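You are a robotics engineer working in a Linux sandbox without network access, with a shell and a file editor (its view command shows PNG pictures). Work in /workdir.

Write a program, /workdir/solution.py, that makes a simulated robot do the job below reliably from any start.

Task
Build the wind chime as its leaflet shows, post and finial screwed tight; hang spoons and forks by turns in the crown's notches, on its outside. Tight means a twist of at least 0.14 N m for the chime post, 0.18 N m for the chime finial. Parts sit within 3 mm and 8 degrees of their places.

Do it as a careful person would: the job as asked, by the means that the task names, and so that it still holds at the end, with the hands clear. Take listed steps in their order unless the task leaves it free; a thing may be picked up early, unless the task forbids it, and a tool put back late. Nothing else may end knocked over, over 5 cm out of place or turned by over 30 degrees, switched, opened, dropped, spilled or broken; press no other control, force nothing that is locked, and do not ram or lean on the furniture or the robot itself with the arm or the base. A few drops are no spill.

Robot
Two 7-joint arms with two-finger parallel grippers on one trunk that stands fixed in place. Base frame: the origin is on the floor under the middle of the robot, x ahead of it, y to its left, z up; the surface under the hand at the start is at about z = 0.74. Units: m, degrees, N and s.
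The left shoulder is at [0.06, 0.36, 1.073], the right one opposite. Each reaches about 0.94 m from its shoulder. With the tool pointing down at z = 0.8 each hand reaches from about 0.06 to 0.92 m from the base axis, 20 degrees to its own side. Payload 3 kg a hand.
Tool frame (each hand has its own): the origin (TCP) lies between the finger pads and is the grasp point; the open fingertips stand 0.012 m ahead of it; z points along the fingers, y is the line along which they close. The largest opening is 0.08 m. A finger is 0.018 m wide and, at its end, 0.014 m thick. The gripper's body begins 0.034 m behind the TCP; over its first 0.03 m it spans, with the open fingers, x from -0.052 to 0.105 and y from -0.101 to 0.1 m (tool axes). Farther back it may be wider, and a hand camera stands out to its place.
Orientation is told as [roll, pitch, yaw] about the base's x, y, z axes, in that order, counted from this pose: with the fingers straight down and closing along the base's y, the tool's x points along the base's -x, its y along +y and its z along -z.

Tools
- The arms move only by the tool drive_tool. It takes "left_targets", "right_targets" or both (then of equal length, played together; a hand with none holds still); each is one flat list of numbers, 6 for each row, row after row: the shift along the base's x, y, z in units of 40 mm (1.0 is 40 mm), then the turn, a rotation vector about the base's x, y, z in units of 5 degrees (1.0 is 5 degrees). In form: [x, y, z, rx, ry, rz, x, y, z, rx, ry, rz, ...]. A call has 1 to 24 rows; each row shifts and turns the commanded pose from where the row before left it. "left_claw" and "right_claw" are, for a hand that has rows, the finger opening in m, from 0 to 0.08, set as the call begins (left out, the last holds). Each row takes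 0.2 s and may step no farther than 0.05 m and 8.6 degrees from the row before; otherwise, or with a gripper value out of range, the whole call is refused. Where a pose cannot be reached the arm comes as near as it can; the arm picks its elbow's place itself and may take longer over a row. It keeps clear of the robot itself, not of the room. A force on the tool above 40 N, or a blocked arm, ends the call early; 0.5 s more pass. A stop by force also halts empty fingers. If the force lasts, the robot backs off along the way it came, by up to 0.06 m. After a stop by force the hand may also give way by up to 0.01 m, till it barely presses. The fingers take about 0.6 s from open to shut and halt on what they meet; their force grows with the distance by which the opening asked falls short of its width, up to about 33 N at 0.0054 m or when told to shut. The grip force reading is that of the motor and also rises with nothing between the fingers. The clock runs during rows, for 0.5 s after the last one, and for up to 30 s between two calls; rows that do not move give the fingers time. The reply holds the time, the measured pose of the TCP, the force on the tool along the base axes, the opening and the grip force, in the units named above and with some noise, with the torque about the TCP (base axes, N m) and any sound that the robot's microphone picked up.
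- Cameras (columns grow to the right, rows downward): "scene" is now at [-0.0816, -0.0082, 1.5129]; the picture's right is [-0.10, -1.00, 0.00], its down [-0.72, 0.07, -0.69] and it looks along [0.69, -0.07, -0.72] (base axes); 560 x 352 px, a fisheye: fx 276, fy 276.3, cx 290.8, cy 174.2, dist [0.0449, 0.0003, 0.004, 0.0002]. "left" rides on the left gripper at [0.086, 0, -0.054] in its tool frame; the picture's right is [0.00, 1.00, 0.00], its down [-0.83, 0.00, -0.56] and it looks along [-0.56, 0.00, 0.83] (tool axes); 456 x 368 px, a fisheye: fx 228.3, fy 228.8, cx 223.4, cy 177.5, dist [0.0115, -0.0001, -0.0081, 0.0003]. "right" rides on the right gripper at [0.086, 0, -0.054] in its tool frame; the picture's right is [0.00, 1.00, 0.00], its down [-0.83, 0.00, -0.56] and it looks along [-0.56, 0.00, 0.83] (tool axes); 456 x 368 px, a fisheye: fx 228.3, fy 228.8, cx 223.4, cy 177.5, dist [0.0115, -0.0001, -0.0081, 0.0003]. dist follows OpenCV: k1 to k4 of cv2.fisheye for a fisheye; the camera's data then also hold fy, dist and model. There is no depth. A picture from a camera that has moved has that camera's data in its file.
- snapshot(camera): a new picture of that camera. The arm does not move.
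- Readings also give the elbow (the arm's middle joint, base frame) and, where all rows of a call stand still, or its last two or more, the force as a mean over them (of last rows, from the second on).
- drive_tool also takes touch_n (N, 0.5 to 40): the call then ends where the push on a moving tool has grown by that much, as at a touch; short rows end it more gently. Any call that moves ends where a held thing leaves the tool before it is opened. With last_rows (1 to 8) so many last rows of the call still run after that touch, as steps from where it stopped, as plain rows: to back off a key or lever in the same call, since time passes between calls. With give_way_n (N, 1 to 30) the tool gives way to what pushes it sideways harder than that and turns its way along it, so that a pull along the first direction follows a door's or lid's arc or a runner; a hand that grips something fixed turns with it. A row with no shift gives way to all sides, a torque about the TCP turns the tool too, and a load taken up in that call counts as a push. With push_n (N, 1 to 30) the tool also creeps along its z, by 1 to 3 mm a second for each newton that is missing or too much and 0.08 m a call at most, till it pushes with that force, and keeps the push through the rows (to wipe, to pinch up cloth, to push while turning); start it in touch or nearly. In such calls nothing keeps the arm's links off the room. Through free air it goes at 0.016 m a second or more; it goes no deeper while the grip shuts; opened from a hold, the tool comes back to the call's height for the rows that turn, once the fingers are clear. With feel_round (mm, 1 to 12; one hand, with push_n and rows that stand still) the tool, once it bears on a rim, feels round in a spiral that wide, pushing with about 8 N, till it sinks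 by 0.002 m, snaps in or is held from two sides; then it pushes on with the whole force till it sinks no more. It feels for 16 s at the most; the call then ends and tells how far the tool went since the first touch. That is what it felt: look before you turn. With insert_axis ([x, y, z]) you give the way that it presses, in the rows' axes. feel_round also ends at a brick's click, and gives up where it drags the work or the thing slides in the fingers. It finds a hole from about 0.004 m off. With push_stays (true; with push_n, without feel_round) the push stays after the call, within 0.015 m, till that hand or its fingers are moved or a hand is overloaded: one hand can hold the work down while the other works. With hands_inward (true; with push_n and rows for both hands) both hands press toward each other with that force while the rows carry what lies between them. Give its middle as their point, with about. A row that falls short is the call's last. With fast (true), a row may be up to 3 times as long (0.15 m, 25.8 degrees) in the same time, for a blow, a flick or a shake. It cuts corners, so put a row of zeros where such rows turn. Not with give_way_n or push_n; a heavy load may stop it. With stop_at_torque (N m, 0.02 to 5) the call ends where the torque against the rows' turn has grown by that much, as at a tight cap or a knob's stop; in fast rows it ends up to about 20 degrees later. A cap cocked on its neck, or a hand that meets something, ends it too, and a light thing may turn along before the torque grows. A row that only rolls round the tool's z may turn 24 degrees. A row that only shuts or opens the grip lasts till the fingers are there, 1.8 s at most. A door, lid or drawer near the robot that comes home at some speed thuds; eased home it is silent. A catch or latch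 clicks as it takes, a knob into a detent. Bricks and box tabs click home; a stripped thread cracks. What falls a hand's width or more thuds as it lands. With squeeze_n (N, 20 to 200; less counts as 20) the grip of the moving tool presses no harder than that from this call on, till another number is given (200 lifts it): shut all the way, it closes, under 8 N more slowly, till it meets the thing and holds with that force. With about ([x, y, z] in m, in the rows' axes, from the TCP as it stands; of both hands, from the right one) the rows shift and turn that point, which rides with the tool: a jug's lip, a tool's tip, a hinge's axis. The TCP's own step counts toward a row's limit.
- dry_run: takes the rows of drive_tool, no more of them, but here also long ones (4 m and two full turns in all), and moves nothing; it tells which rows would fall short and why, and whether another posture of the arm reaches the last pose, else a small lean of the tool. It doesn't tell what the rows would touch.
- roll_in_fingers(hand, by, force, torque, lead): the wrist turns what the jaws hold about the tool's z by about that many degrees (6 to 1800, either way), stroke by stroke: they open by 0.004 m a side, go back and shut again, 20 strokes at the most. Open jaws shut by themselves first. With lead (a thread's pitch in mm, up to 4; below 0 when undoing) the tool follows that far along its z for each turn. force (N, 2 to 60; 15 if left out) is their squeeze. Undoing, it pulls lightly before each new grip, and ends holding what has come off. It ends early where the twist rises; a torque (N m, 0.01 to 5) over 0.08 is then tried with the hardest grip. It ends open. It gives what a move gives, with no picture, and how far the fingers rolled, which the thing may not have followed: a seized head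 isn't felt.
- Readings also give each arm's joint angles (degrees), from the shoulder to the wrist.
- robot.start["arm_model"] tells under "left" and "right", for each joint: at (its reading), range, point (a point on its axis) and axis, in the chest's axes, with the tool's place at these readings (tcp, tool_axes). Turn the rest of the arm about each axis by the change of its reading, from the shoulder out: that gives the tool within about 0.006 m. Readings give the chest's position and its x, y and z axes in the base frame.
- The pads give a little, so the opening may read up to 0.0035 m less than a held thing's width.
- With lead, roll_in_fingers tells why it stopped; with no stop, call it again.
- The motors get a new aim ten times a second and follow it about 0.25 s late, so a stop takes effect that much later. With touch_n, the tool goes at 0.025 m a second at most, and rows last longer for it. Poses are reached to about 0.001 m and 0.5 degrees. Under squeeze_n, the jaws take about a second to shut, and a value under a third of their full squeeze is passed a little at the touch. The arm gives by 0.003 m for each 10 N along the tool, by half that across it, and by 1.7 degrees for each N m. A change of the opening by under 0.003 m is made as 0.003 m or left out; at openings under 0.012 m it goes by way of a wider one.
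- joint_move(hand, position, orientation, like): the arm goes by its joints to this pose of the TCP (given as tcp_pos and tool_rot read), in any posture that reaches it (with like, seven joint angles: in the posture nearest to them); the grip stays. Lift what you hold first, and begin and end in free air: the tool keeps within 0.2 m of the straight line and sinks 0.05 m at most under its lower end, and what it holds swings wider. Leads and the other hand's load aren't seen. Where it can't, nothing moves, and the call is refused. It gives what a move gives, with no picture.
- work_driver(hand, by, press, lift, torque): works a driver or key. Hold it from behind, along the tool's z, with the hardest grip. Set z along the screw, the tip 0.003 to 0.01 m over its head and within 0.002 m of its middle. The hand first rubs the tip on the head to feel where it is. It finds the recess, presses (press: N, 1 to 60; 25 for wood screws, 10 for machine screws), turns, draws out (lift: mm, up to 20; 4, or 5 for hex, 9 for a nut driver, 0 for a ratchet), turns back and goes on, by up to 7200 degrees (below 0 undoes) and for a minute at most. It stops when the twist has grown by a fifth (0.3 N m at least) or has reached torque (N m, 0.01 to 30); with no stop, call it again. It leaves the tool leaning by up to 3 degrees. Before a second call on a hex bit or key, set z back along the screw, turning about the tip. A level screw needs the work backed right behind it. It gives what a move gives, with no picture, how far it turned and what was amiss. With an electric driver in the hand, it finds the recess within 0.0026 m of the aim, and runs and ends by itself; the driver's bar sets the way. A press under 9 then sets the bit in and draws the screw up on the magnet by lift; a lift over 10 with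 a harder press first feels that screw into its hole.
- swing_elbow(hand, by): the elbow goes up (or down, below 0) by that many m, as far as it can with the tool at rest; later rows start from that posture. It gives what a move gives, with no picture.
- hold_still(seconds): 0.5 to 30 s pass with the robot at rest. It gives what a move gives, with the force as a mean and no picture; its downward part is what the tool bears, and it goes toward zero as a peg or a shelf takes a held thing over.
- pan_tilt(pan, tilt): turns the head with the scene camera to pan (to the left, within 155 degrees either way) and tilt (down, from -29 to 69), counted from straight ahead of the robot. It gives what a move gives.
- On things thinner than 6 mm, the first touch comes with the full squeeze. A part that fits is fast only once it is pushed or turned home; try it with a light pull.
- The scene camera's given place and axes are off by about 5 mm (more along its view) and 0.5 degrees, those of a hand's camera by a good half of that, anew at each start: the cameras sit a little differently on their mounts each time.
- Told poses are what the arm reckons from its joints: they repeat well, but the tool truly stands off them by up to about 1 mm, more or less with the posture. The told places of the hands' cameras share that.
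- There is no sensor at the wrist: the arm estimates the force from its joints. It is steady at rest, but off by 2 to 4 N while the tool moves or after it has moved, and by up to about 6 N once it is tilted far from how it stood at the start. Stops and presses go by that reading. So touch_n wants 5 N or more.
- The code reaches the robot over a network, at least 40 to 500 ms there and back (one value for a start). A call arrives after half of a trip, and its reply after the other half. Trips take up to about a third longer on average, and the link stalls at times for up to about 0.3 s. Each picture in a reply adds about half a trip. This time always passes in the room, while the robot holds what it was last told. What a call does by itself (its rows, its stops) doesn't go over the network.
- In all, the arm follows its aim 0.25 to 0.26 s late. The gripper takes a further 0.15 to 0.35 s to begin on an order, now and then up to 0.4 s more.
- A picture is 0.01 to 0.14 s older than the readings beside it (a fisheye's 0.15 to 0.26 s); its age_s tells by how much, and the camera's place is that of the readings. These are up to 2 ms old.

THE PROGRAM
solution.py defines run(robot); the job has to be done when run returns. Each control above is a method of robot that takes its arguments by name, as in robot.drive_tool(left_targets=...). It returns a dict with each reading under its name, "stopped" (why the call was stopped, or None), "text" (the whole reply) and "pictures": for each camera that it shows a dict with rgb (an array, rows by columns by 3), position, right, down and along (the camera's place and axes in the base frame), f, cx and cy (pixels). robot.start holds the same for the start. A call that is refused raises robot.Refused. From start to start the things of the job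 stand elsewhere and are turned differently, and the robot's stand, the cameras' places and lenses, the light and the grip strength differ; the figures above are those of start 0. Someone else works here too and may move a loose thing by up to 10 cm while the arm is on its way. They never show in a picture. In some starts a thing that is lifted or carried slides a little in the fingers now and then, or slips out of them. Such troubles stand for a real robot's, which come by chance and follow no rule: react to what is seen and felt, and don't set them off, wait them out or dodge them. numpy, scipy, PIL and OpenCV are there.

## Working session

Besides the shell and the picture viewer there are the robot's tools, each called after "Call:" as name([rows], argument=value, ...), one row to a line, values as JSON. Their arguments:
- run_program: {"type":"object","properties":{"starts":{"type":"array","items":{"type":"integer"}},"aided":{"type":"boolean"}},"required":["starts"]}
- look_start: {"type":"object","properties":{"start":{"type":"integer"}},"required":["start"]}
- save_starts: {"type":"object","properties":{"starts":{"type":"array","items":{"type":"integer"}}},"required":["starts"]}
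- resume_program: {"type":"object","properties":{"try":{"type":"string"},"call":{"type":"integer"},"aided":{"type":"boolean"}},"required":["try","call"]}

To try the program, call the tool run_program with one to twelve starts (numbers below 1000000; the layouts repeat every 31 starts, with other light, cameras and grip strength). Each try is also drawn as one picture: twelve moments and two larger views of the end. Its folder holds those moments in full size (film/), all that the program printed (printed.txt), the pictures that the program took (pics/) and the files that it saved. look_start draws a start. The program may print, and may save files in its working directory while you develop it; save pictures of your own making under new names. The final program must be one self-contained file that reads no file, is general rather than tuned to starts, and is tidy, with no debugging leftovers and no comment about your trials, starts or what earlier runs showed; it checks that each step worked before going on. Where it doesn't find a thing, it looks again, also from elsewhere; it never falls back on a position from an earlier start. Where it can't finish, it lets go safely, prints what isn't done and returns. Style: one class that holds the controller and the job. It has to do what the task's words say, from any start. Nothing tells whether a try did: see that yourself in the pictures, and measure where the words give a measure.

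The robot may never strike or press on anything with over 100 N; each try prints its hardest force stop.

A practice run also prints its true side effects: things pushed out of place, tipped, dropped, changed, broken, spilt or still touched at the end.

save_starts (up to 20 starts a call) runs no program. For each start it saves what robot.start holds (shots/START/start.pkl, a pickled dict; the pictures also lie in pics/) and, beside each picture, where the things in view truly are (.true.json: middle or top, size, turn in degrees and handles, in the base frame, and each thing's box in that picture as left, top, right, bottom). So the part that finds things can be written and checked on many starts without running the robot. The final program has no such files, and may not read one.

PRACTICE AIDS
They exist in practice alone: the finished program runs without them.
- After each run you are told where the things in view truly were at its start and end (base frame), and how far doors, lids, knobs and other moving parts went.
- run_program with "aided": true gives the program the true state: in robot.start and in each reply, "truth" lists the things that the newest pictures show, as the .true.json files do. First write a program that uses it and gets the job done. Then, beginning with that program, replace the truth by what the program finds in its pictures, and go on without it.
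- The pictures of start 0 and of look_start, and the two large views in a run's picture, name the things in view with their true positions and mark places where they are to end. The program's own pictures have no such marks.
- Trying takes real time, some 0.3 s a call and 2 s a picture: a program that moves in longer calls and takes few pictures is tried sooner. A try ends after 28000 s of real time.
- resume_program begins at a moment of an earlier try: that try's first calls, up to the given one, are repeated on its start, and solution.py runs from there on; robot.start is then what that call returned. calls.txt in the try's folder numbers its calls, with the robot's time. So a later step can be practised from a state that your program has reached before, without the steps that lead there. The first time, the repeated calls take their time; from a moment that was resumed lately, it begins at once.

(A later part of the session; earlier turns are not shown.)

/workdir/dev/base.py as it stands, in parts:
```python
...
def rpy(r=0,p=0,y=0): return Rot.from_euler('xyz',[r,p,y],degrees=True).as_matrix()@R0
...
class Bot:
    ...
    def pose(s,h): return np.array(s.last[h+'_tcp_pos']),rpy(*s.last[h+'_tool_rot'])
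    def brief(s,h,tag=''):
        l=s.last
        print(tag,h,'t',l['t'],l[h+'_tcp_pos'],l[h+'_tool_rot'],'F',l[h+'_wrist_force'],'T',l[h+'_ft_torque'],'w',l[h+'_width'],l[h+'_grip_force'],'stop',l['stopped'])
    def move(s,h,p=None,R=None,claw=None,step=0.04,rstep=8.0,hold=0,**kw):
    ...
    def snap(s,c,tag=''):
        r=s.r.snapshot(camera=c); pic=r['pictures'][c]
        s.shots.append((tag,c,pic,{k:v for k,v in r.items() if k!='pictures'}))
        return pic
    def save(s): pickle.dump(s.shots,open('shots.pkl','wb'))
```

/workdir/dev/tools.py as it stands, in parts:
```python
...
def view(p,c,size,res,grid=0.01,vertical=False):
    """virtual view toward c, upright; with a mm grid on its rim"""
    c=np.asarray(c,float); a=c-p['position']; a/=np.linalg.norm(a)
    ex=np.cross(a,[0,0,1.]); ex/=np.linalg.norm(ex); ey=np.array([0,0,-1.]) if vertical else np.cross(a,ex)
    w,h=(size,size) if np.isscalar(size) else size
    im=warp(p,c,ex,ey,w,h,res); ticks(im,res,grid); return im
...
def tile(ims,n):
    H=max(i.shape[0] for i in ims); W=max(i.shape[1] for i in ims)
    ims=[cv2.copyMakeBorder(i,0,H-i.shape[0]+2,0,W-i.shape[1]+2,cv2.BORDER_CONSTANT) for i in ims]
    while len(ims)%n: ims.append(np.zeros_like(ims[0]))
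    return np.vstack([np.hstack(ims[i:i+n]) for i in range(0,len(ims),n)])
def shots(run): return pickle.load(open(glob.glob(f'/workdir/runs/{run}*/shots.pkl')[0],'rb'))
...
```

Call:
run_program(starts=[0], aided=true)

```text
start 0: the program ran to its end; ended at 44 s after 30 calls; force stops 0; side effects: chime post is still touched; picture: runs/006_start0/film.png
truly, at the start (base frame, m): chime foot middle [0.718, -0.135, 0.757], turned 70.0 degrees; clapper disc middle [0.64, 0.195, 0.756], turned -90.0 degrees; copper tube middle [0.775, 0.215, 0.783], turned -90.0 degrees; chime bead middle [0.646, 0.282, 0.75], turned -10.0 degrees; copper crown middle [0.8, 0.09, 0.757], turned -90.0 degrees; chime bead middle [0.667, 0.327, 0.75], turned 177.0 degrees; chime dome middle [0.67, 0.065, 0.761], turned -90.0 degrees; chime spoon middle [0.702, -0.295, 0.831], turned -85.0 degrees; chime fork middle [0.784, -0.316, 0.831], turned -85.0 degrees; chime spoon middle [0.707, -0.349, 0.831], turned -85.0 degrees; chime fork middle [0.789, -0.37, 0.831], turned -85.0 degrees; chime spoon middle [0.711, -0.403, 0.831], turned -85.0 degrees; chime fork middle [0.794, -0.424, 0.831], turned -85.0 degrees; chime spoon middle [0.716, -0.457, 0.831], turned -85.0 degrees; chime fork middle [0.798, -0.478, 0.831], turned -85.0 degrees; chime post middle [0.845, 0.215, 0.864], turned -90.0 degrees
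truly, at the end (base frame, m): chime foot middle [0.64, -0.1, 0.757], turned 75.0 degrees; clapper disc middle [0.64, 0.195, 0.756], turned -90.0 degrees; copper tube middle [0.775, 0.215, 0.783], turned -90.0 degrees; chime bead middle [0.646, 0.282, 0.75], turned -10.0 degrees; copper crown middle [0.8, 0.09, 0.757], turned -90.0 degrees; chime bead middle [0.667, 0.327, 0.75], turned 177.0 degrees; chime dome middle [0.67, 0.065, 0.761], turned -90.0 degrees; chime spoon middle [0.702, -0.295, 0.831], turned -85.0 degrees; chime fork middle [0.784, -0.316, 0.831], turned -85.0 degrees; chime spoon middle [0.707, -0.349, 0.831], turned -85.0 degrees; chime spoon middle [0.711, -0.403, 0.831], turned -85.0 degrees; chime spoon middle [0.716, -0.457, 0.831], turned -85.0 degrees; chime fork middle [0.798, -0.478, 0.831], turned -85.0 degrees; chime post middle [0.845, 0.215, 0.902], turned -90.0 degrees; chime finial middle [0.561, 0.069, 0.753], turned -13.0 degrees; chime parts board middle [0.73, 0.13, 0.752], turned -90.0 degrees
.5498, 0.1193, 1.0] [0.1, 0.2, -0.1] F [-3.0, 1.7, -0.4] T [-0.08, -0.22, -0.04] w 0.08 0.1 stop None
 right t 4.5 [0.5507, -0.1206, 1.0208] [0.0, -55.0, 89.9] F [-0.3, -4.3, -4.1] T [0.58, 0.09, 0.02] w 0.08 0.0 stop None
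 left t 6.2 [0.5496, 0.05, 1.0] [0.0, 0.1, 0.0] F [-1.1, 2.3, -0.5] T [-0.14, -0.05, -0.1] w 0.0204 0.1 stop None
 left t 9.5 [0.5504, 0.05, 0.9993] [0.1, 0.1, -90.2] F [-1.6, 0.6, -0.4] T [0.04, -0.06, -0.03] w 0.0204 0.2 stop None
 left t 12.6 [0.5495, 0.2996, 1.0504] [-0.3, -0.3, 0.2] F [0.3, 1.8, -0.2] T [-0.09, 0.24, -0.06] w 0.0798 0.1 stop None
 right t 15.7 [0.7187, -0.1364, 0.8514] [-0.1, 0.2, -0.2] F [2.0, -1.7, -0.1] T [-0.1, 0.4, 0.01] w 0.0301 0.0 stop None
 right t 17.1 [0.7184, -0.1356, 0.7762] [0.0, 0.1, 0.1] F [-0.5, -2.4, -0.9] T [0.05, 0.09, -0.02] w 0.0301 0.0 stop None
grip right t 19.1 [0.7184, -0.1353, 0.7763] [0.0, 0.1, 0.0] F [-0.7, -1.5, -0.5] T [0.18, 0.11, -0.08] w 0.0073 33.1 stop None
[-0.5, -1.2, -0.5]
lift right t 22.6 [0.7183, -0.1352, 0.7897] [0.0, 0.2, 0.1] F [-0.6, -1.5, -13.4] T [-0.11, 0.16, 0.08] w 0.0073 33.0 stop None
[-0.7, -1.6, -13.4] {'name': 'chime foot', 'centre': [0.718, -0.135, 0.77], 'size': [0.136, 0.136, 0.034], 'yaw': 75.0, 'tilt': 0, 'foot_top_z': [0.753, 0.787]}
carry right t 27.2 [0.6399, -0.1008, 0.7897] [0.0, 0.1, 0.0] F [0.4, -1.8, -12.4] T [0.07, 0.34, -0.03] w 0.0073 32.9 stop None
down right t 29.3 [0.6397, -0.1004, 0.7764] [0.0, 0.1, 0.1] F [-2.4, -0.7, -8.4] T [-0.14, -0.18, 0.03] w 0.0073 33.0 stop None
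 right t 31.2 [0.6399, -0.1004, 0.7754] [0.0, 0.1, 0.1] F [-2.3, -1.0, -0.9] T [0.0, -0.1, -0.01] w 0.0302 0.1 stop None
{'name': 'chime foot', 'centre': [0.64, -0.1, 0.757], 'size': [0.136, 0.136, 0.034], 'yaw': 75.0, 'tilt': 0, 'foot_top_z': [0.74, 0.774]}
 right t 32.3 [0.6392, -0.1014, 0.8499] [0.0, 0.1, 0.1] F [0.7, -0.7, -1.7] T [0.12, 0.33, -0.08] w 0.0302 0.1 stop None
 right t 34.4 [0.4998, -0.3, 1.0498] [0.1, 0.0, 0.1] F [-0.8, -1.6, -1.1] T [0.2, 0.15, -0.14] w 0.0302 0.1 stop None
 left t 37.1 [0.8, 0.2159, 1.0203] [0.1, -20.1, 0.1] F [-3.0, 0.0, 0.4] T [0.14, -0.24, -0.11] w 0.0398 0.0 stop None
 left t 39.6 [0.8447, 0.2148, 0.9631] [0.1, -20.1, 0.1] F [-1.4, 0.4, 0.6] T [0.04, -0.05, -0.08] w 0.0398 0.0 stop None
grip left t 41.7 [0.8447, 0.2147, 0.963] [0.1, -20.1, 0.1] F [-1.3, 0.6, 0.5] T [0.04, -0.05, -0.09] w 0.0077 33.4 stop None
lift left t 43.8 [0.8447, 0.2147, 1.0006] [0.2, -20.1, 0.1] F [-2.6, 0.6, -3.0] T [0.05, -0.21, -0.05] w 0.0077 32.8 stop None
```

```bash
cd /workdir/dev; python3 - <<'EOF'
from tools import *
S=shots('006'); P=[s[2] for s in S]
ims=[view(P[0],[0.55,0.12,1.04],0.26,0.0004,vertical=True),view(P[1],[0.55,0.05,1.04],0.26,0.0004,vertical=True),view(P[3],[0.55,0.05,1.04],0.26,0.0004,vertical=True)]
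cv2.imwrite('../tmp/a.png',tile(ims,3))
EOF
```

```text
(no output)
```

View /workdir/tmp/a.png

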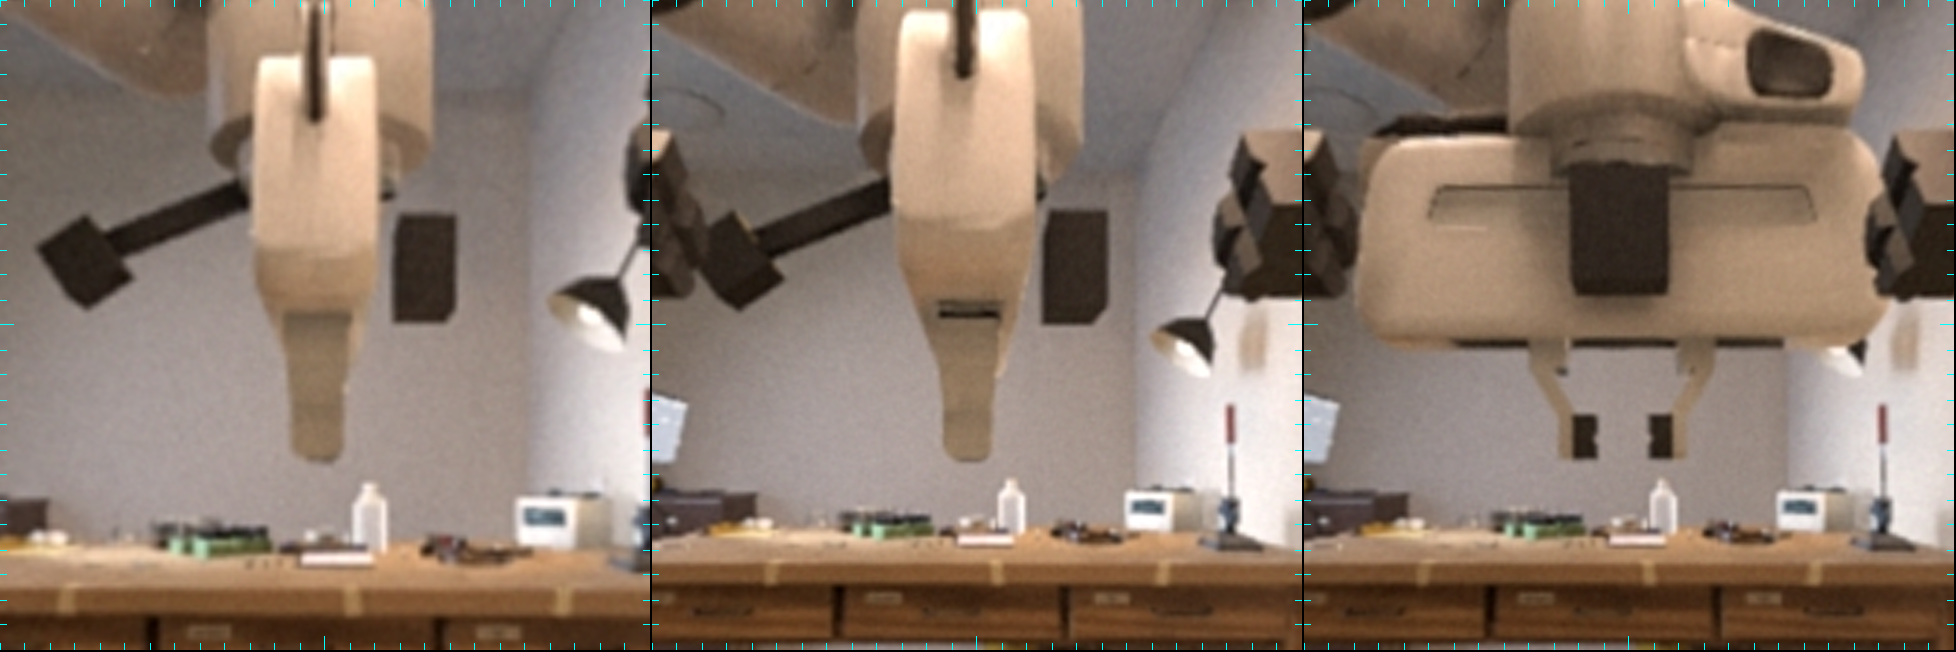

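```bash
cd /workdir/dev
python3 - <<'EOF'
from tools import *
S=shots('006'); P=[s[2] for s in S]
for i,s in enumerate(S): print(i,s[0],end='; ')
ims=[cv2.resize((255*(P[i]['rgb'][::-1,::-1,::-1][40:200,130:330]/255.)**0.6).astype(np.uint8),None,fx=4,fy=4,interpolation=cv2.INTER_CUBIC) for i in (2,4,7,9)]
cv2.imwrite('../tmp/a.png',tile(ims,2))
EOF
```

```text
0 hand; 1 hand; 2 fing; 3 hand; 4 foot; 5 foot; 6 foot; 7 post; 8 post; 9 post; 
```

View /workdir/tmp/a.png

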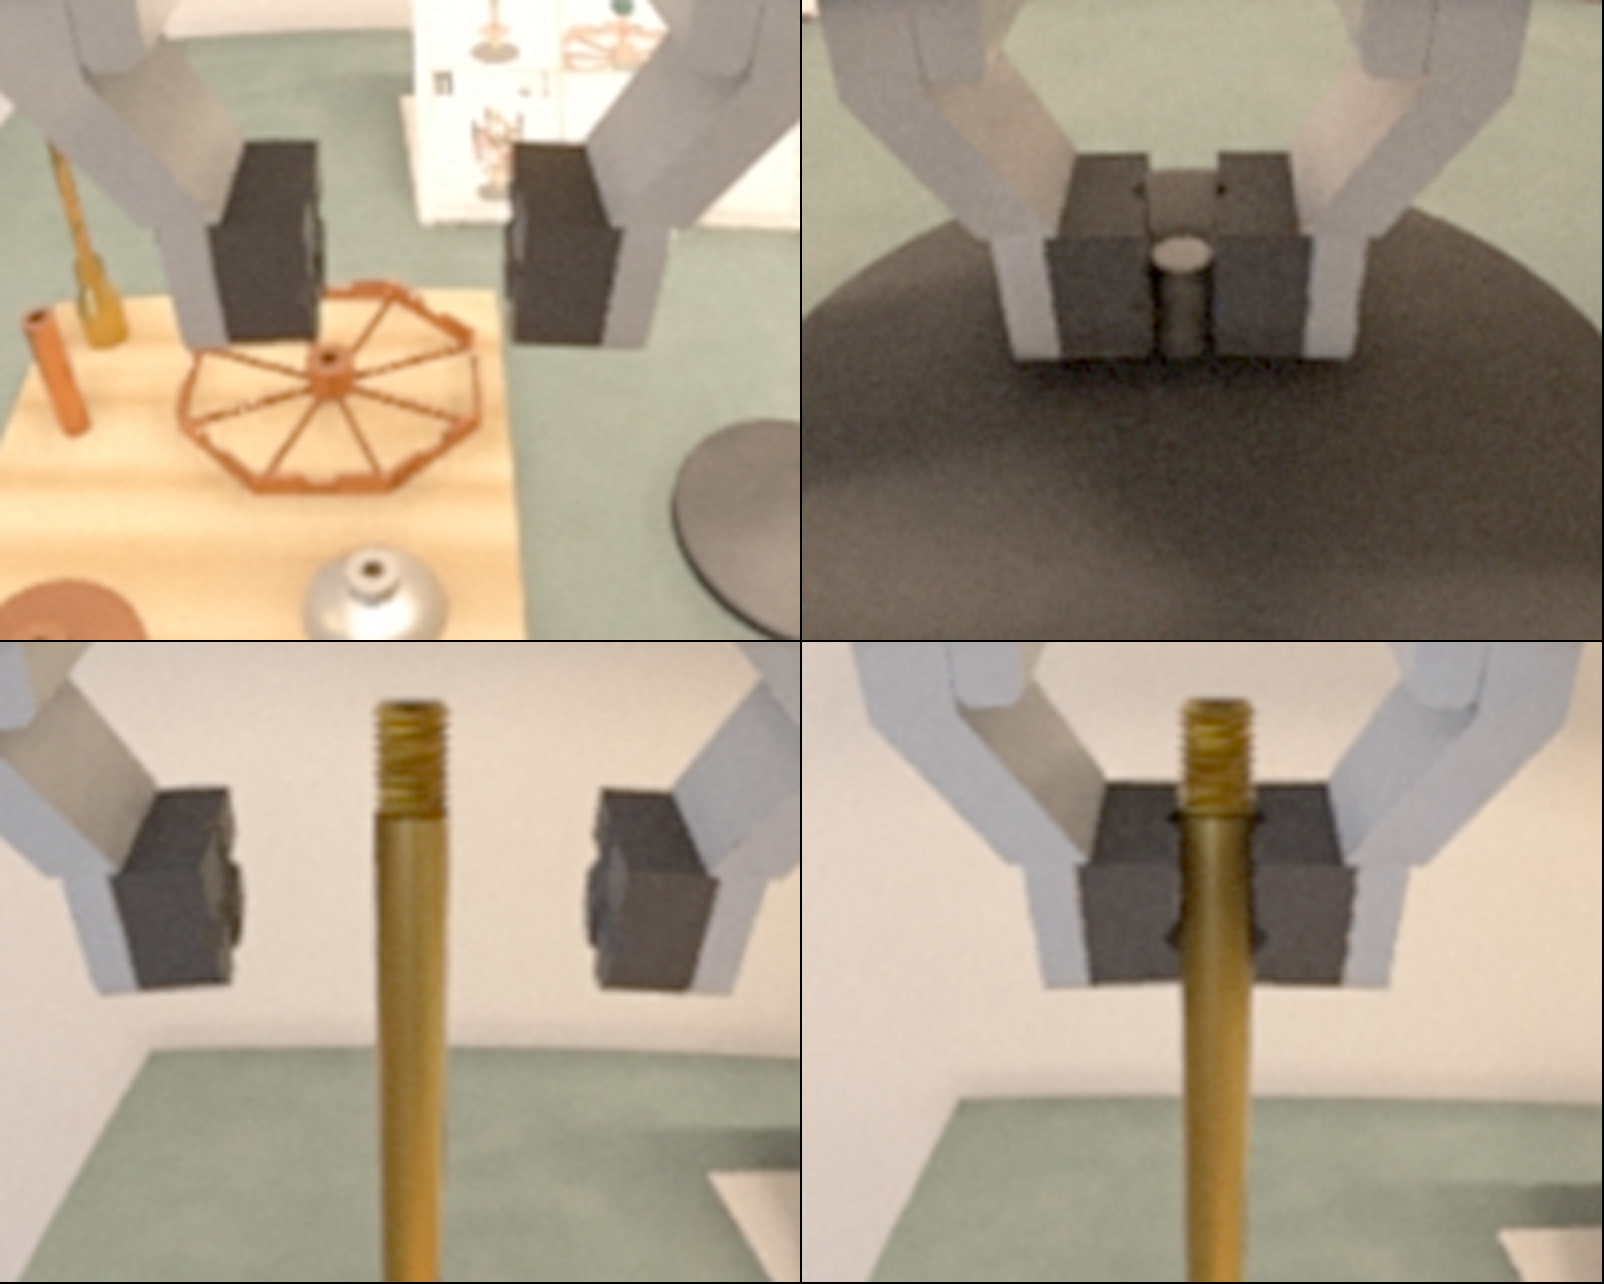

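```bash
cd /workdir; cat >> dev/base.py <<'EOF'
    def go(s,h,p=None,R=None,tag='',**k):
        r=s.move(h,p,R,**k)
        if tag or r['stopped']: s.brief(h,tag); s.extra(r)
        return r
    def extra(s,r):
        for l in r['text'].split('\n'):
            if not l.startswith(('t:','left_','right_','chest','head','left joints','right joints')): print('    >',l)
    def call(s,name,h,**k):
        r=s.last=getattr(s.r,name)(hand=h,**k); s.cmd[h]=s.pose(h); s.brief(h,name); s.extra(r); return r
    def tr(s,c,*names):
        r=s.r.snapshot(camera=c); s.shots.append(('tr',c,r['pictures'][c],{}))
        for t in r['truth']:
            if any(n in t['name'] for n in names): print('    =',t['name'],t['centre'],t['yaw'],t['tilt'],t['foot_top_z'])
EOF
cat > dev/e4.py <<'EOF'
def run(robot):
    b=Bot(robot); go=b.go; L='left'
    go(L,[0.845,0.215,1.06],rpy(0,-20,0))
    go(L,[0.73,-0.06,1.06],step=0.02)
    go(L,[0.73,-0.06,0.965],step=0.02)
    go(L,[0.73,-0.06,0.95],step=0.002,touch_n=5,tag='setdown')
    go(L,claw=0.03,hold=3); b.tr(L,'post')
    go(L,[0.73,-0.06,0.958],rpy(0,0,0),hold=1); b.snap(L,'posttop')
    go(L,claw=0.0,hold=3,tag='grip')
    go(L,[0.73,-0.06,1.01],step=0.02); go(L,[0.64,-0.1,1.01],step=0.02,hold=1);b.snap(L,'post')
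    go('right',[0.62,-0.22,0.83],rpy(0,-30,80),claw=0.08,hold=1); b.snap('right','side')
    go(L,[0.64,-0.1,0.996],step=0.01,hold=2,tag='above'); b.snap('right','side')
    go(L,[0.64,-0.1,0.980],step=0.001,touch_n=5,tag='touch'); b.snap('right','side'); b.tr(L,'post','foot')
    go(L,hold=3,push_n=8,feel_round=4,tag='feel'); b.cmd[L]=b.pose(L); b.snap('right','side')
    b.call('roll_in_fingers',L,by=720,force=15,lead=1.25,torque=0.25); b.tr('right','post','foot')
    b.save()
EOF
cat dev/base.py dev/e4.py > solution.py
```

```text
(no output)
```

Call:
resume_program(try="006_start0", call=29, aided=true)

```text
start 0: the program ran to its end; ended at 88 s after 23 calls; force stops 0; side effects: chime post is still touched; chime rails is still touched; picture: runs/007_start0/film.png
truly, at the start (base frame, m): chime foot middle [0.718, -0.135, 0.757], turned 70.0 degrees; clapper disc middle [0.64, 0.195, 0.756], turned -90.0 degrees; copper tube middle [0.775, 0.215, 0.783], turned -90.0 degrees; chime bead middle [0.646, 0.282, 0.75], turned -10.0 degrees; copper crown middle [0.8, 0.09, 0.757], turned -90.0 degrees; chime bead middle [0.667, 0.327, 0.75], turned 177.0 degrees; chime dome middle [0.67, 0.065, 0.761], turned -90.0 degrees; chime spoon middle [0.702, -0.295, 0.831], turned -85.0 degrees; chime fork middle [0.784, -0.316, 0.831], turned -85.0 degrees; chime spoon middle [0.707, -0.349, 0.831], turned -85.0 degrees; chime fork middle [0.789, -0.37, 0.831], turned -85.0 degrees; chime spoon middle [0.711, -0.403, 0.831], turned -85.0 degrees; chime fork middle [0.794, -0.424, 0.831], turned -85.0 degrees; chime spoon middle [0.716, -0.457, 0.831], turned -85.0 degrees; chime fork middle [0.798, -0.478, 0.831], turned -85.0 degrees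; chime post middle [0.845, 0.215, 0.864], turned -90.0 degrees
truly, at the end (base frame, m): chime foot middle [0.64, -0.1, 0.757], turned 75.0 degrees; clapper disc middle [0.64, 0.195, 0.756], turned -90.0 degrees; copper tube middle [0.775, 0.215, 0.783], turned -90.0 degrees; chime bead middle [0.646, 0.282, 0.75], turned -10.0 degrees; copper crown middle [0.8, 0.09, 0.757], turned -90.0 degrees; chime bead middle [0.667, 0.327, 0.75], turned 177.0 degrees; chime dome middle [0.67, 0.065, 0.761], turned -90.0 degrees; chime spoon middle [0.719, -0.284, 0.831], turned -101.0 degrees; chime fork middle [0.798, -0.308, 0.831], turned -88.0 degrees; chime spoon middle [0.72, -0.338, 0.831], turned -88.0 degrees; chime fork middle [0.801, -0.362, 0.831], turned -88.0 degrees; chime fork middle [0.803, -0.416, 0.831], turned -88.0 degrees; chime post middle [0.638, -0.1, 0.89], turned -81.0 degrees; chime finial middle [0.561, 0.069, 0.753], turned -13.0 degrees; cutlery stand middle [0.761, -0.377, 0.809], turned -88.0 degrees; chime parts board middle [0.73, 0.13, 0.752], turned -90.0 degrees
setdown left t 52.1 [0.7298, -0.0598, 0.9551] [-0.3, -19.9, -0.3] F [-0.8, -0.8, -1.2] T [0.28, 0.04, -0.04] w 0.0077 32.9 stop stopped in row 8 (left hand): the force on the tool changed by as much as was asked; the commanded pose now lies on the row's line, as far along as the tool got
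    > stopped in row 8 (left hand): the force on the tool changed by as much as was asked; the commanded pose now lies on the row's line, as far along as the tool got
    = chime post [0.729, -0.061, 0.856] -91.0 0 [0.74, 0.973]
grip left t 57.2 [0.7296, -0.0601, 0.9578] [0.1, 0.0, 0.2] F [-2.8, 1.5, 0.3] T [-0.03, -0.27, -0.1] w 0.0077 33.2 stop None
above left t 66.0 [0.6389, -0.0993, 0.9965] [0.1, 0.0, 0.2] F [-1.5, 0.1, -3.2] T [0.17, -0.04, -0.04] w 0.0077 33.0 stop None
touch left t 68.6 [0.6395, -0.0995, 0.9916] [0.1, -0.1, 0.2] F [-1.9, 0.7, -0.8] T [0.09, 0.0, -0.02] w 0.0077 33.0 stop stopped in row 10 (left hand): the force on the tool changed by as much as was asked; the commanded pose now lies on the row's line, as far along as the tool got
    > stopped in row 10 (left hand): the force on the tool changed by as much as was asked; the commanded pose now lies on the row's line, as far along as the tool got
    = chime foot [0.64, -0.1, 0.757] 75.0 0 [0.74, 0.774]
    = chime post [0.639, -0.1, 0.89] -91.0 0 [0.774, 1.007]
feel left t 85.9 [0.6396, -0.1002, 0.9909] [0.0, -0.1, 0.3] F [-0.4, 3.2, 6.2] T [-0.09, -0.16, -0.13] w 0.0077 32.8 stop None
    > the left tool went since the first touch: [-0.0001, -0.0006, -0.0006]
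roll_in_fingers left t 88.1 [0.639, -0.1, 0.9911] [-0.1, -0.3, 0.3] F [-1.4, 3.3, 6.7] T [-0.06, -0.16, -0.08] w 0.0078 20.5 stop the wrist has no room to roll
    > fingers rolled: 0.0
    > strokes: 0
    > stopped: the wrist has no room to roll
    = chime foot [0.64, -0.1, 0.757] 75.0 0 [0.74, 0.774]
    = chime post [0.638, -0.1, 0.89] -81.0 0 [0.774, 1.007]
```

```bash
cd /workdir/dev; cat ../runs/007_start0/calls.txt | tail -12; python3 - <<'EOF'
from tools import *
S=shots('007'); P=[s[2] for s in S]
for i,s in enumerate(S): print(i,s[0],s[1],end='; ')
ims=[view(P[i],[0.64,-0.1,0.78],0.06,0.00014,vertical=True) for i in (4,5,7)]+[view(P[2],[0.64,-0.1,0.78],0.06,0.00014)]
cv2.imwrite('../tmp/a.png',tile(ims,4))
EOF
```

```text
41 60.1 s snapshot
42 64.5 s drive_tool
43 64.6 s snapshot
44 66.0 s drive_tool
45 66.0 s snapshot
46 68.6 s drive_tool
47 68.7 s snapshot
48 68.7 s snapshot
49 85.9 s drive_tool
50 86.0 s snapshot
51 88.1 s roll_in_fingers
52 88.1 s snapshot
0 tr left; 1 posttop left; 2 post left; 3 side right; 4 side right; 5 side right; 6 tr left; 7 side right; 8 tr right; 
```

View /workdir/tmp/a.png

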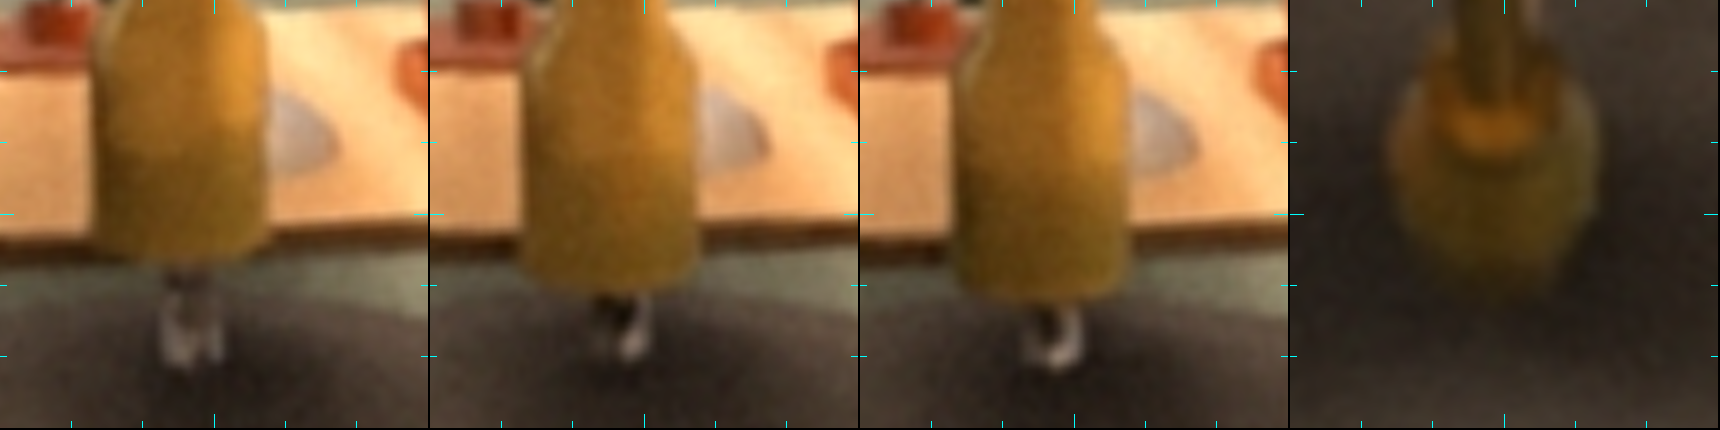

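```bash
cd /workdir; cat > dev/e5.py <<'EOF'
def run(robot):
    b=Bot(robot); go=b.go; L='left'
    b.cmd[L]=(np.array([0.64,-0.1,1.01]),rpy())
    print(b.last['left_joint angles'])
    go('right',[0.53,-0.1,0.83],rpy(0,-40,0),claw=0.08,hold=1)
    for dx,dy in[(1.3,0),(1.3,-1),(1.3,1),(2.3,0),(0.3,0)]:
        p=np.array([0.64+dx/1000,-0.1+dy/1000,0.996])
        go(L,p,rpy(),step=0.01,hold=3,tag='above'); b.snap('right','side')
        go(L,p-[0,0,0.016],step=0.001,touch_n=5); b.tr('right','post')
        if b.pose(L)[0][2]<0.9905: break
    go('right',[0.45,-0.35,1.0],rpy(0,0,0))
    b.call('roll_in_fingers',L,by=720,force=15,lead=1.25,torque=0.25); b.tr(L,'post','foot')
    b.save()
EOF
cat dev/base.py dev/e5.py > solution.py
```

```text
(no output)
```

Call:
resume_program(try="007_start0", call=40, aided=true)

```text
start 0: the program ran to its end; ended at 111 s after 8 calls; force stops 0; side effects: none; picture: runs/008_start0/film.png
truly, at the start (base frame, m): chime foot middle [0.718, -0.135, 0.757], turned 70.0 degrees; clapper disc middle [0.64, 0.195, 0.756], turned -90.0 degrees; copper tube middle [0.775, 0.215, 0.783], turned -90.0 degrees; chime bead middle [0.646, 0.282, 0.75], turned -10.0 degrees; copper crown middle [0.8, 0.09, 0.757], turned -90.0 degrees; chime bead middle [0.667, 0.327, 0.75], turned 177.0 degrees; chime dome middle [0.67, 0.065, 0.761], turned -90.0 degrees; chime spoon middle [0.702, -0.295, 0.831], turned -85.0 degrees; chime fork middle [0.784, -0.316, 0.831], turned -85.0 degrees; chime spoon middle [0.707, -0.349, 0.831], turned -85.0 degrees; chime fork middle [0.789, -0.37, 0.831], turned -85.0 degrees; chime spoon middle [0.711, -0.403, 0.831], turned -85.0 degrees; chime fork middle [0.794,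 -0.424, 0.831], turned -85.0 degrees; chime spoon middle [0.716, -0.457, 0.831], turned -85.0 degrees; chime fork middle [0.798, -0.478, 0.831], turned -85.0 degrees; chime post middle [0.845, 0.215, 0.864], turned -90.0 degrees
truly, at the end (base frame, m): chime foot middle [0.64, -0.099, 0.757], turned 75.0 degrees; clapper disc middle [0.64, 0.195, 0.756], turned -90.0 degrees; copper tube middle [0.775, 0.215, 0.783], turned -90.0 degrees; chime bead middle [0.646, 0.282, 0.75], turned -10.0 degrees; copper crown middle [0.8, 0.09, 0.757], turned -90.0 degrees; chime bead middle [0.667, 0.327, 0.75], turned 177.0 degrees; chime dome middle [0.67, 0.065, 0.761], turned -90.0 degrees; chime spoon middle [0.702, -0.295, 0.831], turned -85.0 degrees; chime fork middle [0.784, -0.316, 0.831], turned -85.0 degrees; chime spoon middle [0.707, -0.349, 0.831], turned -85.0 degrees; chime fork middle [0.789, -0.37, 0.831], turned -85.0 degrees; chime spoon middle [0.711, -0.403, 0.831], turned -85.0 degrees; chime fork middle [0.794, -0.424, 0.831], turned -85.0 degrees; chime spoon middle [0.716, -0.457, 0.831], turned -85.0 degrees; chime fork middle [0.798, -0.478, 0.831], turned -85.0 degrees; chime post middle [0.64, -0.099, 0.88], turned -79.0 degrees
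[30.0, 39.5, 12.5, 70.4, -8.4, 71.0, 42.6]
above left t 64.3 [0.6412, -0.1001, 0.996] [0.1, 0.0, 0.2] F [-1.4, 0.8, -2.5] T [0.07, -0.2, 0.07] w 0.0077 33.1 stop None
 left t 68.0 [0.6408, -0.1001, 0.9836] [0.1, 0.0, 0.2] F [-2.2, 2.3, -3.2] T [0.12, 0.06, -0.06] w 0.0077 33.0 stop stopped in row 15 (left hand): the force on the tool changed by as much as was asked; the commanded pose now lies on the row's line, as far along as the tool got
    > stopped in row 15 (left hand): the force on the tool changed by as much as was asked; the commanded pose now lies on the row's line, as far along as the tool got
    = chime post [0.64, -0.1, 0.882] -91.0 0 [0.766, 0.998]
roll_in_fingers left t 111.1 [0.6399, -0.0991, 0.9819] [-0.2, 0.7, 179.5] F [-3.5, 1.4, 0.5] T [0.04, -0.25, -0.07] w 0.0149 0.0 stop None
    > fingers rolled: 720.0
    > strokes: 5
    = chime foot [0.64, -0.099, 0.757] 75.0 0 [0.74, 0.774]
    = chime post [0.64, -0.099, 0.88] -79.0 0 [0.763, 0.996]
```

```bash
cd /workdir
cat > dev/e6.py <<'EOF'
def run(robot):
    b=Bot(robot); go=b.go; L='left'
    print(b.last['left_joint angles'])
    b.call('roll_in_fingers',L,by=900,force=15,lead=1.25,torque=0.22); b.tr(L,'post','foot'); print(b.last['left_joint angles'])
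    go(L,b.pose(L)[0]+[0,0,0.06],claw=0.03)
    y=b.last['left_tool_rot'][2]; j=b.last['left_joint angles'][6]
    go(L,R=rpy(0,0,y/2),rstep=8.5); go(L,R=rpy(),tag='unwound');print(b.last['left_joint angles'])
    def thread(name,p,w,R=rpy()):
        p=np.array(p)
        go(L,[p[0],p[1],1.06],R,claw=w); go(L,p+[0,0,0.04]); go(L,p,step=0.01,hold=2); b.snap(L,name+'0')
        go(L,claw=0.0,hold=2,tag='grip '+name); b.snap(L,name+'1')
        go(L,[p[0],p[1],1.06],tag='lift'); go(L,[0.6402,-0.0995,1.06]); go(L,[0.6402,-0.0995,1.02],hold=2,step=0.02); b.snap(L,name+'2')
        r=go(L,[0.6402,-0.0995,0.980],step=0.004,touch_n=5,tag='down')
        if r['stopped']:
            go(L,hold=3,push_n=6,feel_round=3,tag='feel'); b.cmd[L]=b.pose(L)
            go(L,b.pose(L)[0]*[1,1,0]+[0,0,0.980],step=0.004,touch_n=5,tag='down')
        b.snap(L,name+'3')
        go(L,claw=w,hold=3,tag='release'); go(L,[0.6402,-0.0995,1.06]); b.tr(L,name,'foot')
    thread('disc',[0.64,0.195,0.7655],0.04)
    b.save()
EOF
cat dev/base.py dev/e6.py > solution.py
```

```text
(no output)
```

Call:
resume_program(try="008_start0", call=47, aided=true)

```text
start 0: the program ran to its end; ended at 197 s after 20 calls; force stops 0; side effects: none; picture: runs/009_start0/film.png
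truly, at the start (base frame, m): chime foot middle [0.718, -0.135, 0.757], turned 70.0 degrees; clapper disc middle [0.64, 0.195, 0.756], turned -90.0 degrees; copper tube middle [0.775, 0.215, 0.783], turned -90.0 degrees; chime bead middle [0.646, 0.282, 0.75], turned -10.0 degrees; copper crown middle [0.8, 0.09, 0.757], turned -90.0 degrees; chime bead middle [0.667, 0.327, 0.75], turned 177.0 degrees; chime dome middle [0.67, 0.065, 0.761], turned -90.0 degrees; chime spoon middle [0.702, -0.295, 0.831], turned -85.0 degrees; chime fork middle [0.784, -0.316, 0.831], turned -85.0 degrees; chime spoon middle [0.707, -0.349, 0.831], turned -85.0 degrees; chime fork middle [0.789, -0.37, 0.831], turned -85.0 degrees; chime spoon middle [0.711, -0.403, 0.831], turned -85.0 degrees; chime fork middle [0.794, -0.424, 0.831], turned -85.0 degrees; chime spoon middle [0.716, -0.457, 0.831], turned -85.0 degrees; chime fork middle [0.798, -0.478, 0.831], turned -85.0 degrees; chime post middle [0.845, 0.215, 0.864], turned -90.0 degrees
truly, at the end (base frame, m): chime foot middle [0.64, -0.1, 0.757], turned 75.0 degrees; clapper disc middle [0.64, 0.195, 0.756], turned -90.0 degrees; copper tube middle [0.775, 0.215, 0.783], turned -90.0 degrees; chime bead middle [0.646, 0.282, 0.75], turned -10.0 degrees; copper crown middle [0.8, 0.09, 0.757], turned -90.0 degrees; chime bead middle [0.667, 0.327, 0.75], turned 177.0 degrees; chime dome middle [0.651, 0.064, 0.761], turned -91.0 degrees; chime spoon middle [0.702, -0.295, 0.831], turned -85.0 degrees; chime fork middle [0.784, -0.316, 0.831], turned -85.0 degrees; chime spoon middle [0.707, -0.349, 0.831], turned -85.0 degrees; chime fork middle [0.789, -0.37, 0.831], turned -85.0 degrees; chime spoon middle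 [0.711, -0.403, 0.831], turned -85.0 degrees; chime fork middle [0.794, -0.424, 0.831], turned -85.0 degrees; chime spoon middle [0.716, -0.457, 0.831], turned -85.0 degrees; chime fork middle [0.798, -0.478, 0.831], turned -85.0 degrees; chime post middle [0.64, -0.1, 0.878], turned -68.0 degrees
[15.8, 44.3, 33.5, 73.0, -25.0, 69.3, -130.2]
roll_in_fingers left t 171.2 [0.6386, -0.0993, 0.9817] [-0.1, 0.5, 178.8] F [-0.9, 0.9, 0.1] T [0.07, -0.08, -0.11] w 0.0149 0.0 stop None
    > fingers rolled: 900.0
    > strokes: 6
    = chime foot [0.64, -0.1, 0.757] 75.0 0 [0.74, 0.774]
    = chime post [0.64, -0.1, 0.878] -68.0 0 [0.762, 0.995]
[17.0, 43.7, 31.6, 73.2, -23.1, 69.0, -131.7]
unwound left t 176.3 [0.6391, -0.0991, 1.041] [-0.1, -0.3, 87.8] F [-2.8, 1.0, 0.5] T [0.09, -0.2, -0.11] w 0.0298 0.1 stop None
    > left hand out of reach, approached as far as the arm can: row 1 (row 1: joint 7 at its end (1 is at the shoulder); short by 0.0 m and 6.0 degrees)
[-0.8, 72.8, 91.4, 63.3, -75.4, 99.0, -208.4]
grip disc left t 185.3 [0.6419, 0.0994, 0.7679] [-0.8, 0.1, 87.7] F [0.0, 2.7, 17.4] T [-0.21, -0.24, -0.01] w 0.0 25.2 stop None
lift left t 187.7 [0.6395, 0.1011, 1.0533] [0.1, -0.3, 87.7] F [-0.1, 1.3, 1.0] T [0.04, 0.01, -0.07] w 0.0 24.8 stop None
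down left t 194.0 [0.6384, -0.1189, 0.9735] [-0.1, 0.0, 88.3] F [-0.9, 1.7, 1.0] T [-0.03, -0.06, 0.0] w 0.0 24.6 stop None
release left t 195.9 [0.6385, -0.1189, 0.9736] [-0.1, 0.0, 88.3] F [-0.9, 1.7, 1.0] T [-0.03, -0.06, 0.0] w 0.04 0.1 stop None
    = chime foot [0.64, -0.1, 0.757] 75.0 0 [0.74, 0.774]
    = clapper disc [0.64, 0.195, 0.756] -90.0 0 [0.748, 0.764]
```

```bash
cd /workdir; cat > dev/e6.py <<'EOF'
def run(robot):
    b=Bot(robot); go=b.go; L='left'
    b.call('roll_in_fingers',L,by=900,force=60,lead=1.25,torque=0.22); b.tr(L,'post','foot'); print(b.last['left_joint angles'])
    b.call('roll_in_fingers',L,by=90,force=60,lead=1.25,torque=0.3); b.tr(L,'post','foot'); print(b.last['left_joint angles'])
    go(L,b.pose(L)[0]+[0,0,0.06],claw=0.03)
    b.call('joint_move',L,position=[0.64,0.0,1.06],orientation=[0,0,0],like=[25,30,10,85,-5,65,35]);print(b.last['left_joint angles'])
    def thread(name,p,w,R=rpy()):
        p=np.array(p)
        go(L,[p[0],p[1],1.06],R,claw=w); go(L,p+[0,0,0.04]); go(L,p,step=0.01,hold=2); b.snap(L,name+'0')
        go(L,claw=0.0,hold=2,tag='grip '+name); b.snap(L,name+'1')
        go(L,[p[0],p[1],1.06],tag='lift'); go(L,[0.6402,-0.0995,1.06]); go(L,[0.6402,-0.0995,1.02],hold=2,step=0.02); b.snap(L,name+'2')
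        r=go(L,[0.6402,-0.0995,0.980],step=0.004,touch_n=5,tag='down')
        if r['stopped']:
            go(L,hold=3,push_n=6,feel_round=3,tag='feel'); b.cmd[L]=b.pose(L)
            go(L,b.pose(L)[0]*[1,1,0]+[0,0,0.980],step=0.004,touch_n=5,tag='down')
        b.snap(L,name+'3')
        go(L,claw=w,hold=3,tag='release'); go(L,[0.6402,-0.0995,1.06]); b.tr(L,name,'foot')
    thread('disc',[0.64,0.195,0.7655],0.04)
    b.save()
EOF
cat dev/base.py dev/e6.py > solution.py
```

```text
(no output)
```

Call:
resume_program(try="008_start0", call=47, aided=true)

```text
start 0: the program ran to its end; ended at 230 s after 23 calls; force stops 0; side effects: none; picture: runs/010_start0/film.png
truly, at the start (base frame, m): chime foot middle [0.718, -0.135, 0.757], turned 70.0 degrees; clapper disc middle [0.64, 0.195, 0.756], turned -90.0 degrees; copper tube middle [0.775, 0.215, 0.783], turned -90.0 degrees; chime bead middle [0.646, 0.282, 0.75], turned -10.0 degrees; copper crown middle [0.8, 0.09, 0.757], turned -90.0 degrees; chime bead middle [0.667, 0.327, 0.75], turned 177.0 degrees; chime dome middle [0.67, 0.065, 0.761], turned -90.0 degrees; chime spoon middle [0.702, -0.295, 0.831], turned -85.0 degrees; chime fork middle [0.784, -0.316, 0.831], turned -85.0 degrees; chime spoon middle [0.707, -0.349, 0.831], turned -85.0 degrees; chime fork middle [0.789, -0.37, 0.831], turned -85.0 degrees; chime spoon middle [0.711, -0.403, 0.831], turned -85.0 degrees; chime fork middle [0.794, -0.424, 0.831], turned -85.0 degrees; chime spoon middle [0.716, -0.457, 0.831], turned -85.0 degrees; chime fork middle [0.798, -0.478, 0.831], turned -85.0 degrees; chime post middle [0.845, 0.215, 0.864], turned -90.0 degrees
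truly, at the end (base frame, m): chime foot middle [0.639, -0.099, 0.757], turned 74.0 degrees; clapper disc middle [0.639, -0.1, 0.82], turned -90.0 degrees; copper tube middle [0.775, 0.215, 0.783], turned -90.0 degrees; chime bead middle [0.646, 0.282, 0.75], turned -10.0 degrees; copper crown middle [0.8, 0.09, 0.757], turned -90.0 degrees; chime bead middle [0.667, 0.327, 0.75], turned 177.0 degrees; chime dome middle [0.67, 0.065, 0.761], turned -90.0 degrees; chime spoon middle [0.702, -0.295, 0.831], turned -85.0 degrees; chime fork middle [0.784, -0.316, 0.831], turned -85.0 degrees; chime spoon middle [0.707, -0.349, 0.831], turned -85.0 degrees; chime fork middle [0.789, -0.37, 0.831], turned -85.0 degrees; chime spoon middle [0.711, -0.403, 0.831], turned -85.0 degrees; chime fork middle [0.794, -0.424, 0.831], turned -85.0 degrees; chime spoon middle [0.716, -0.457, 0.831], turned -85.0 degrees; chime fork middle [0.798, -0.478, 0.831], turned -85.0 degrees; chime post middle [0.639, -0.099, 0.878], turned -73.0 degrees
roll_in_fingers left t 181.4 [0.6399, -0.0991, 0.9813] [0.0, 0.5, 179.5] F [-1.7, 1.3, 0.2] T [-0.05, -0.17, -0.13] w 0.0147 0.0 stop None
    > fingers rolled: 900.0
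    > strokes: 6
    = chime foot [0.639, -0.099, 0.757] 74.0 0 [0.74, 0.774]
    = chime post [0.639, -0.099, 0.878] -73.0 0 [0.762, 0.995]
[17.1, 43.8, 31.4, 73.0, -23.1, 68.9, -131.1]
roll_in_fingers left t 196.2 [0.6395, -0.099, 0.9811] [0.0, 0.5, 149.2] F [-1.7, 0.8, -0.7] T [0.09, -0.08, -0.01] w 0.0147 0.1 stop None
    > fingers rolled: 90.0
    > strokes: 2
    = chime foot [0.639, -0.099, 0.757] 74.0 0 [0.74, 0.774]
    = chime post [0.639, -0.099, 0.878] -73.0 0 [0.762, 0.995]
[14.2, 45.0, 36.0, 73.1, -26.4, 69.6, -159.9]
joint_move left t 203.1 [0.6398, -0.0003, 1.0606] [-0.1, -0.1, 0.0] F [-1.3, 0.2, 2.4] T [0.16, -0.07, -0.08] w 0.0297 0.0 stop None
[22.0, 24.9, 12.1, 86.3, -5.4, 69.2, 35.0]
grip disc left t 210.2 [0.64, 0.1957, 0.7653] [0.0, 0.2, 0.0] F [-3.1, 2.2, 1.0] T [-0.09, -0.11, 0.04] w 0.0236 32.7 stop None
lift left t 212.5 [0.6406, 0.1961, 1.0599] [0.0, 0.2, 0.0] F [-1.0, 1.6, -1.4] T [-0.1, -0.11, -0.16] w 0.0236 32.9 stop None
down left t 218.3 [0.6402, -0.0991, 1.0001] [0.1, 0.2, 0.0] F [-1.2, 1.5, 0.2] T [0.07, -0.04, -0.09] w 0.0236 32.8 stop stopped in row 7 (left hand): the force on the tool changed by as much as was asked; the commanded pose now lies on the row's line, as far along as the tool got
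    > stopped in row 7 (left hand): the force on the tool changed by as much as was asked; the commanded pose now lies on the row's line, as far along as the tool got
feel left t 225.4 [0.6392, -0.1, 0.9603] [-0.1, -0.1, 0.0] F [-1.6, 0.6, 0.6] T [0.2, -0.05, -0.04] w 0.0236 32.6 stop stopped in row 4 (left hand): it sank and bears again, or is held from two sides; the commanded pose is now the measured one
    > the left tool went since the first touch: [-0.001, -0.0004, -0.0397]
    > stopped in row 4 (left hand): it sank and bears again, or is held from two sides; the commanded pose is now the measured one
down left t 226.9 [0.6391, -0.0995, 0.9803] [-0.1, -0.1, 0.0] F [-1.4, 1.2, -1.1] T [0.0, -0.16, -0.12] w 0.0236 33.3 stop None
release left t 228.6 [0.6391, -0.0995, 0.9801] [-0.1, -0.1, 0.0] F [-0.9, 0.9, 0.0] T [0.06, -0.03, -0.14] w 0.0397 0.1 stop None
    > heard: thud
    = chime foot [0.639, -0.099, 0.757] 74.0 0 [0.74, 0.774]
    = clapper disc [0.639, -0.1, 0.82] -90.0 0 [0.812, 0.828]
```

```bash
cd /workdir
cat > dev/e7.py <<'EOF'
def run(robot):
    b=Bot(robot); go=b.go; L='left'
    def turn(deg,n,**k):
        r=b.last=robot.drive_tool(left_targets=[0,0,0,0,0,deg/5/n]*n,**k); return r
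    def claw(w,**k): b.last=robot.drive_tool(left_targets=[0]*6,left_claw=w,**k)
    def tz():
        r=robot.hold_still(seconds=1); return r['left_ft_torque'][2]
    for w in(0.015,0.0,0.015,0.0):
        claw(w); o=[]
        for i in range(6):
            r=turn(-10,4); o.append((r['left_ft_torque'][2],tz()))
        print(w,r['left_grip_force'],o,np.mean(o,0))
    b.tr(L,'post','foot')
    r=turn(-20,10,stop_at_torque=0.14); b.brief(L)
    r=turn(10,4); b.brief(L);b.tr(L,'post','foot')
    r=turn(-20,10,stop_at_torque=0.14); b.brief(L);b.tr(L,'post','foot')
    # pull until it slides
    claw(0.015); claw(0.0,squeeze_n=20); b.brief(L)
    for i in range(6):
        b.last=robot.drive_tool(left_targets=[0,0,-0.05,0,0,0]*1+[0]*12); b.brief(L)
        if b.last['stopped']: break
EOF
cat dev/base.py dev/e7.py > solution.py; grep -n roll runs/010_start0/calls.txt
```

```text
47:47 111.1 s roll_in_fingers
48:48 181.4 s roll_in_fingers
50:50 196.2 s roll_in_fingers
```

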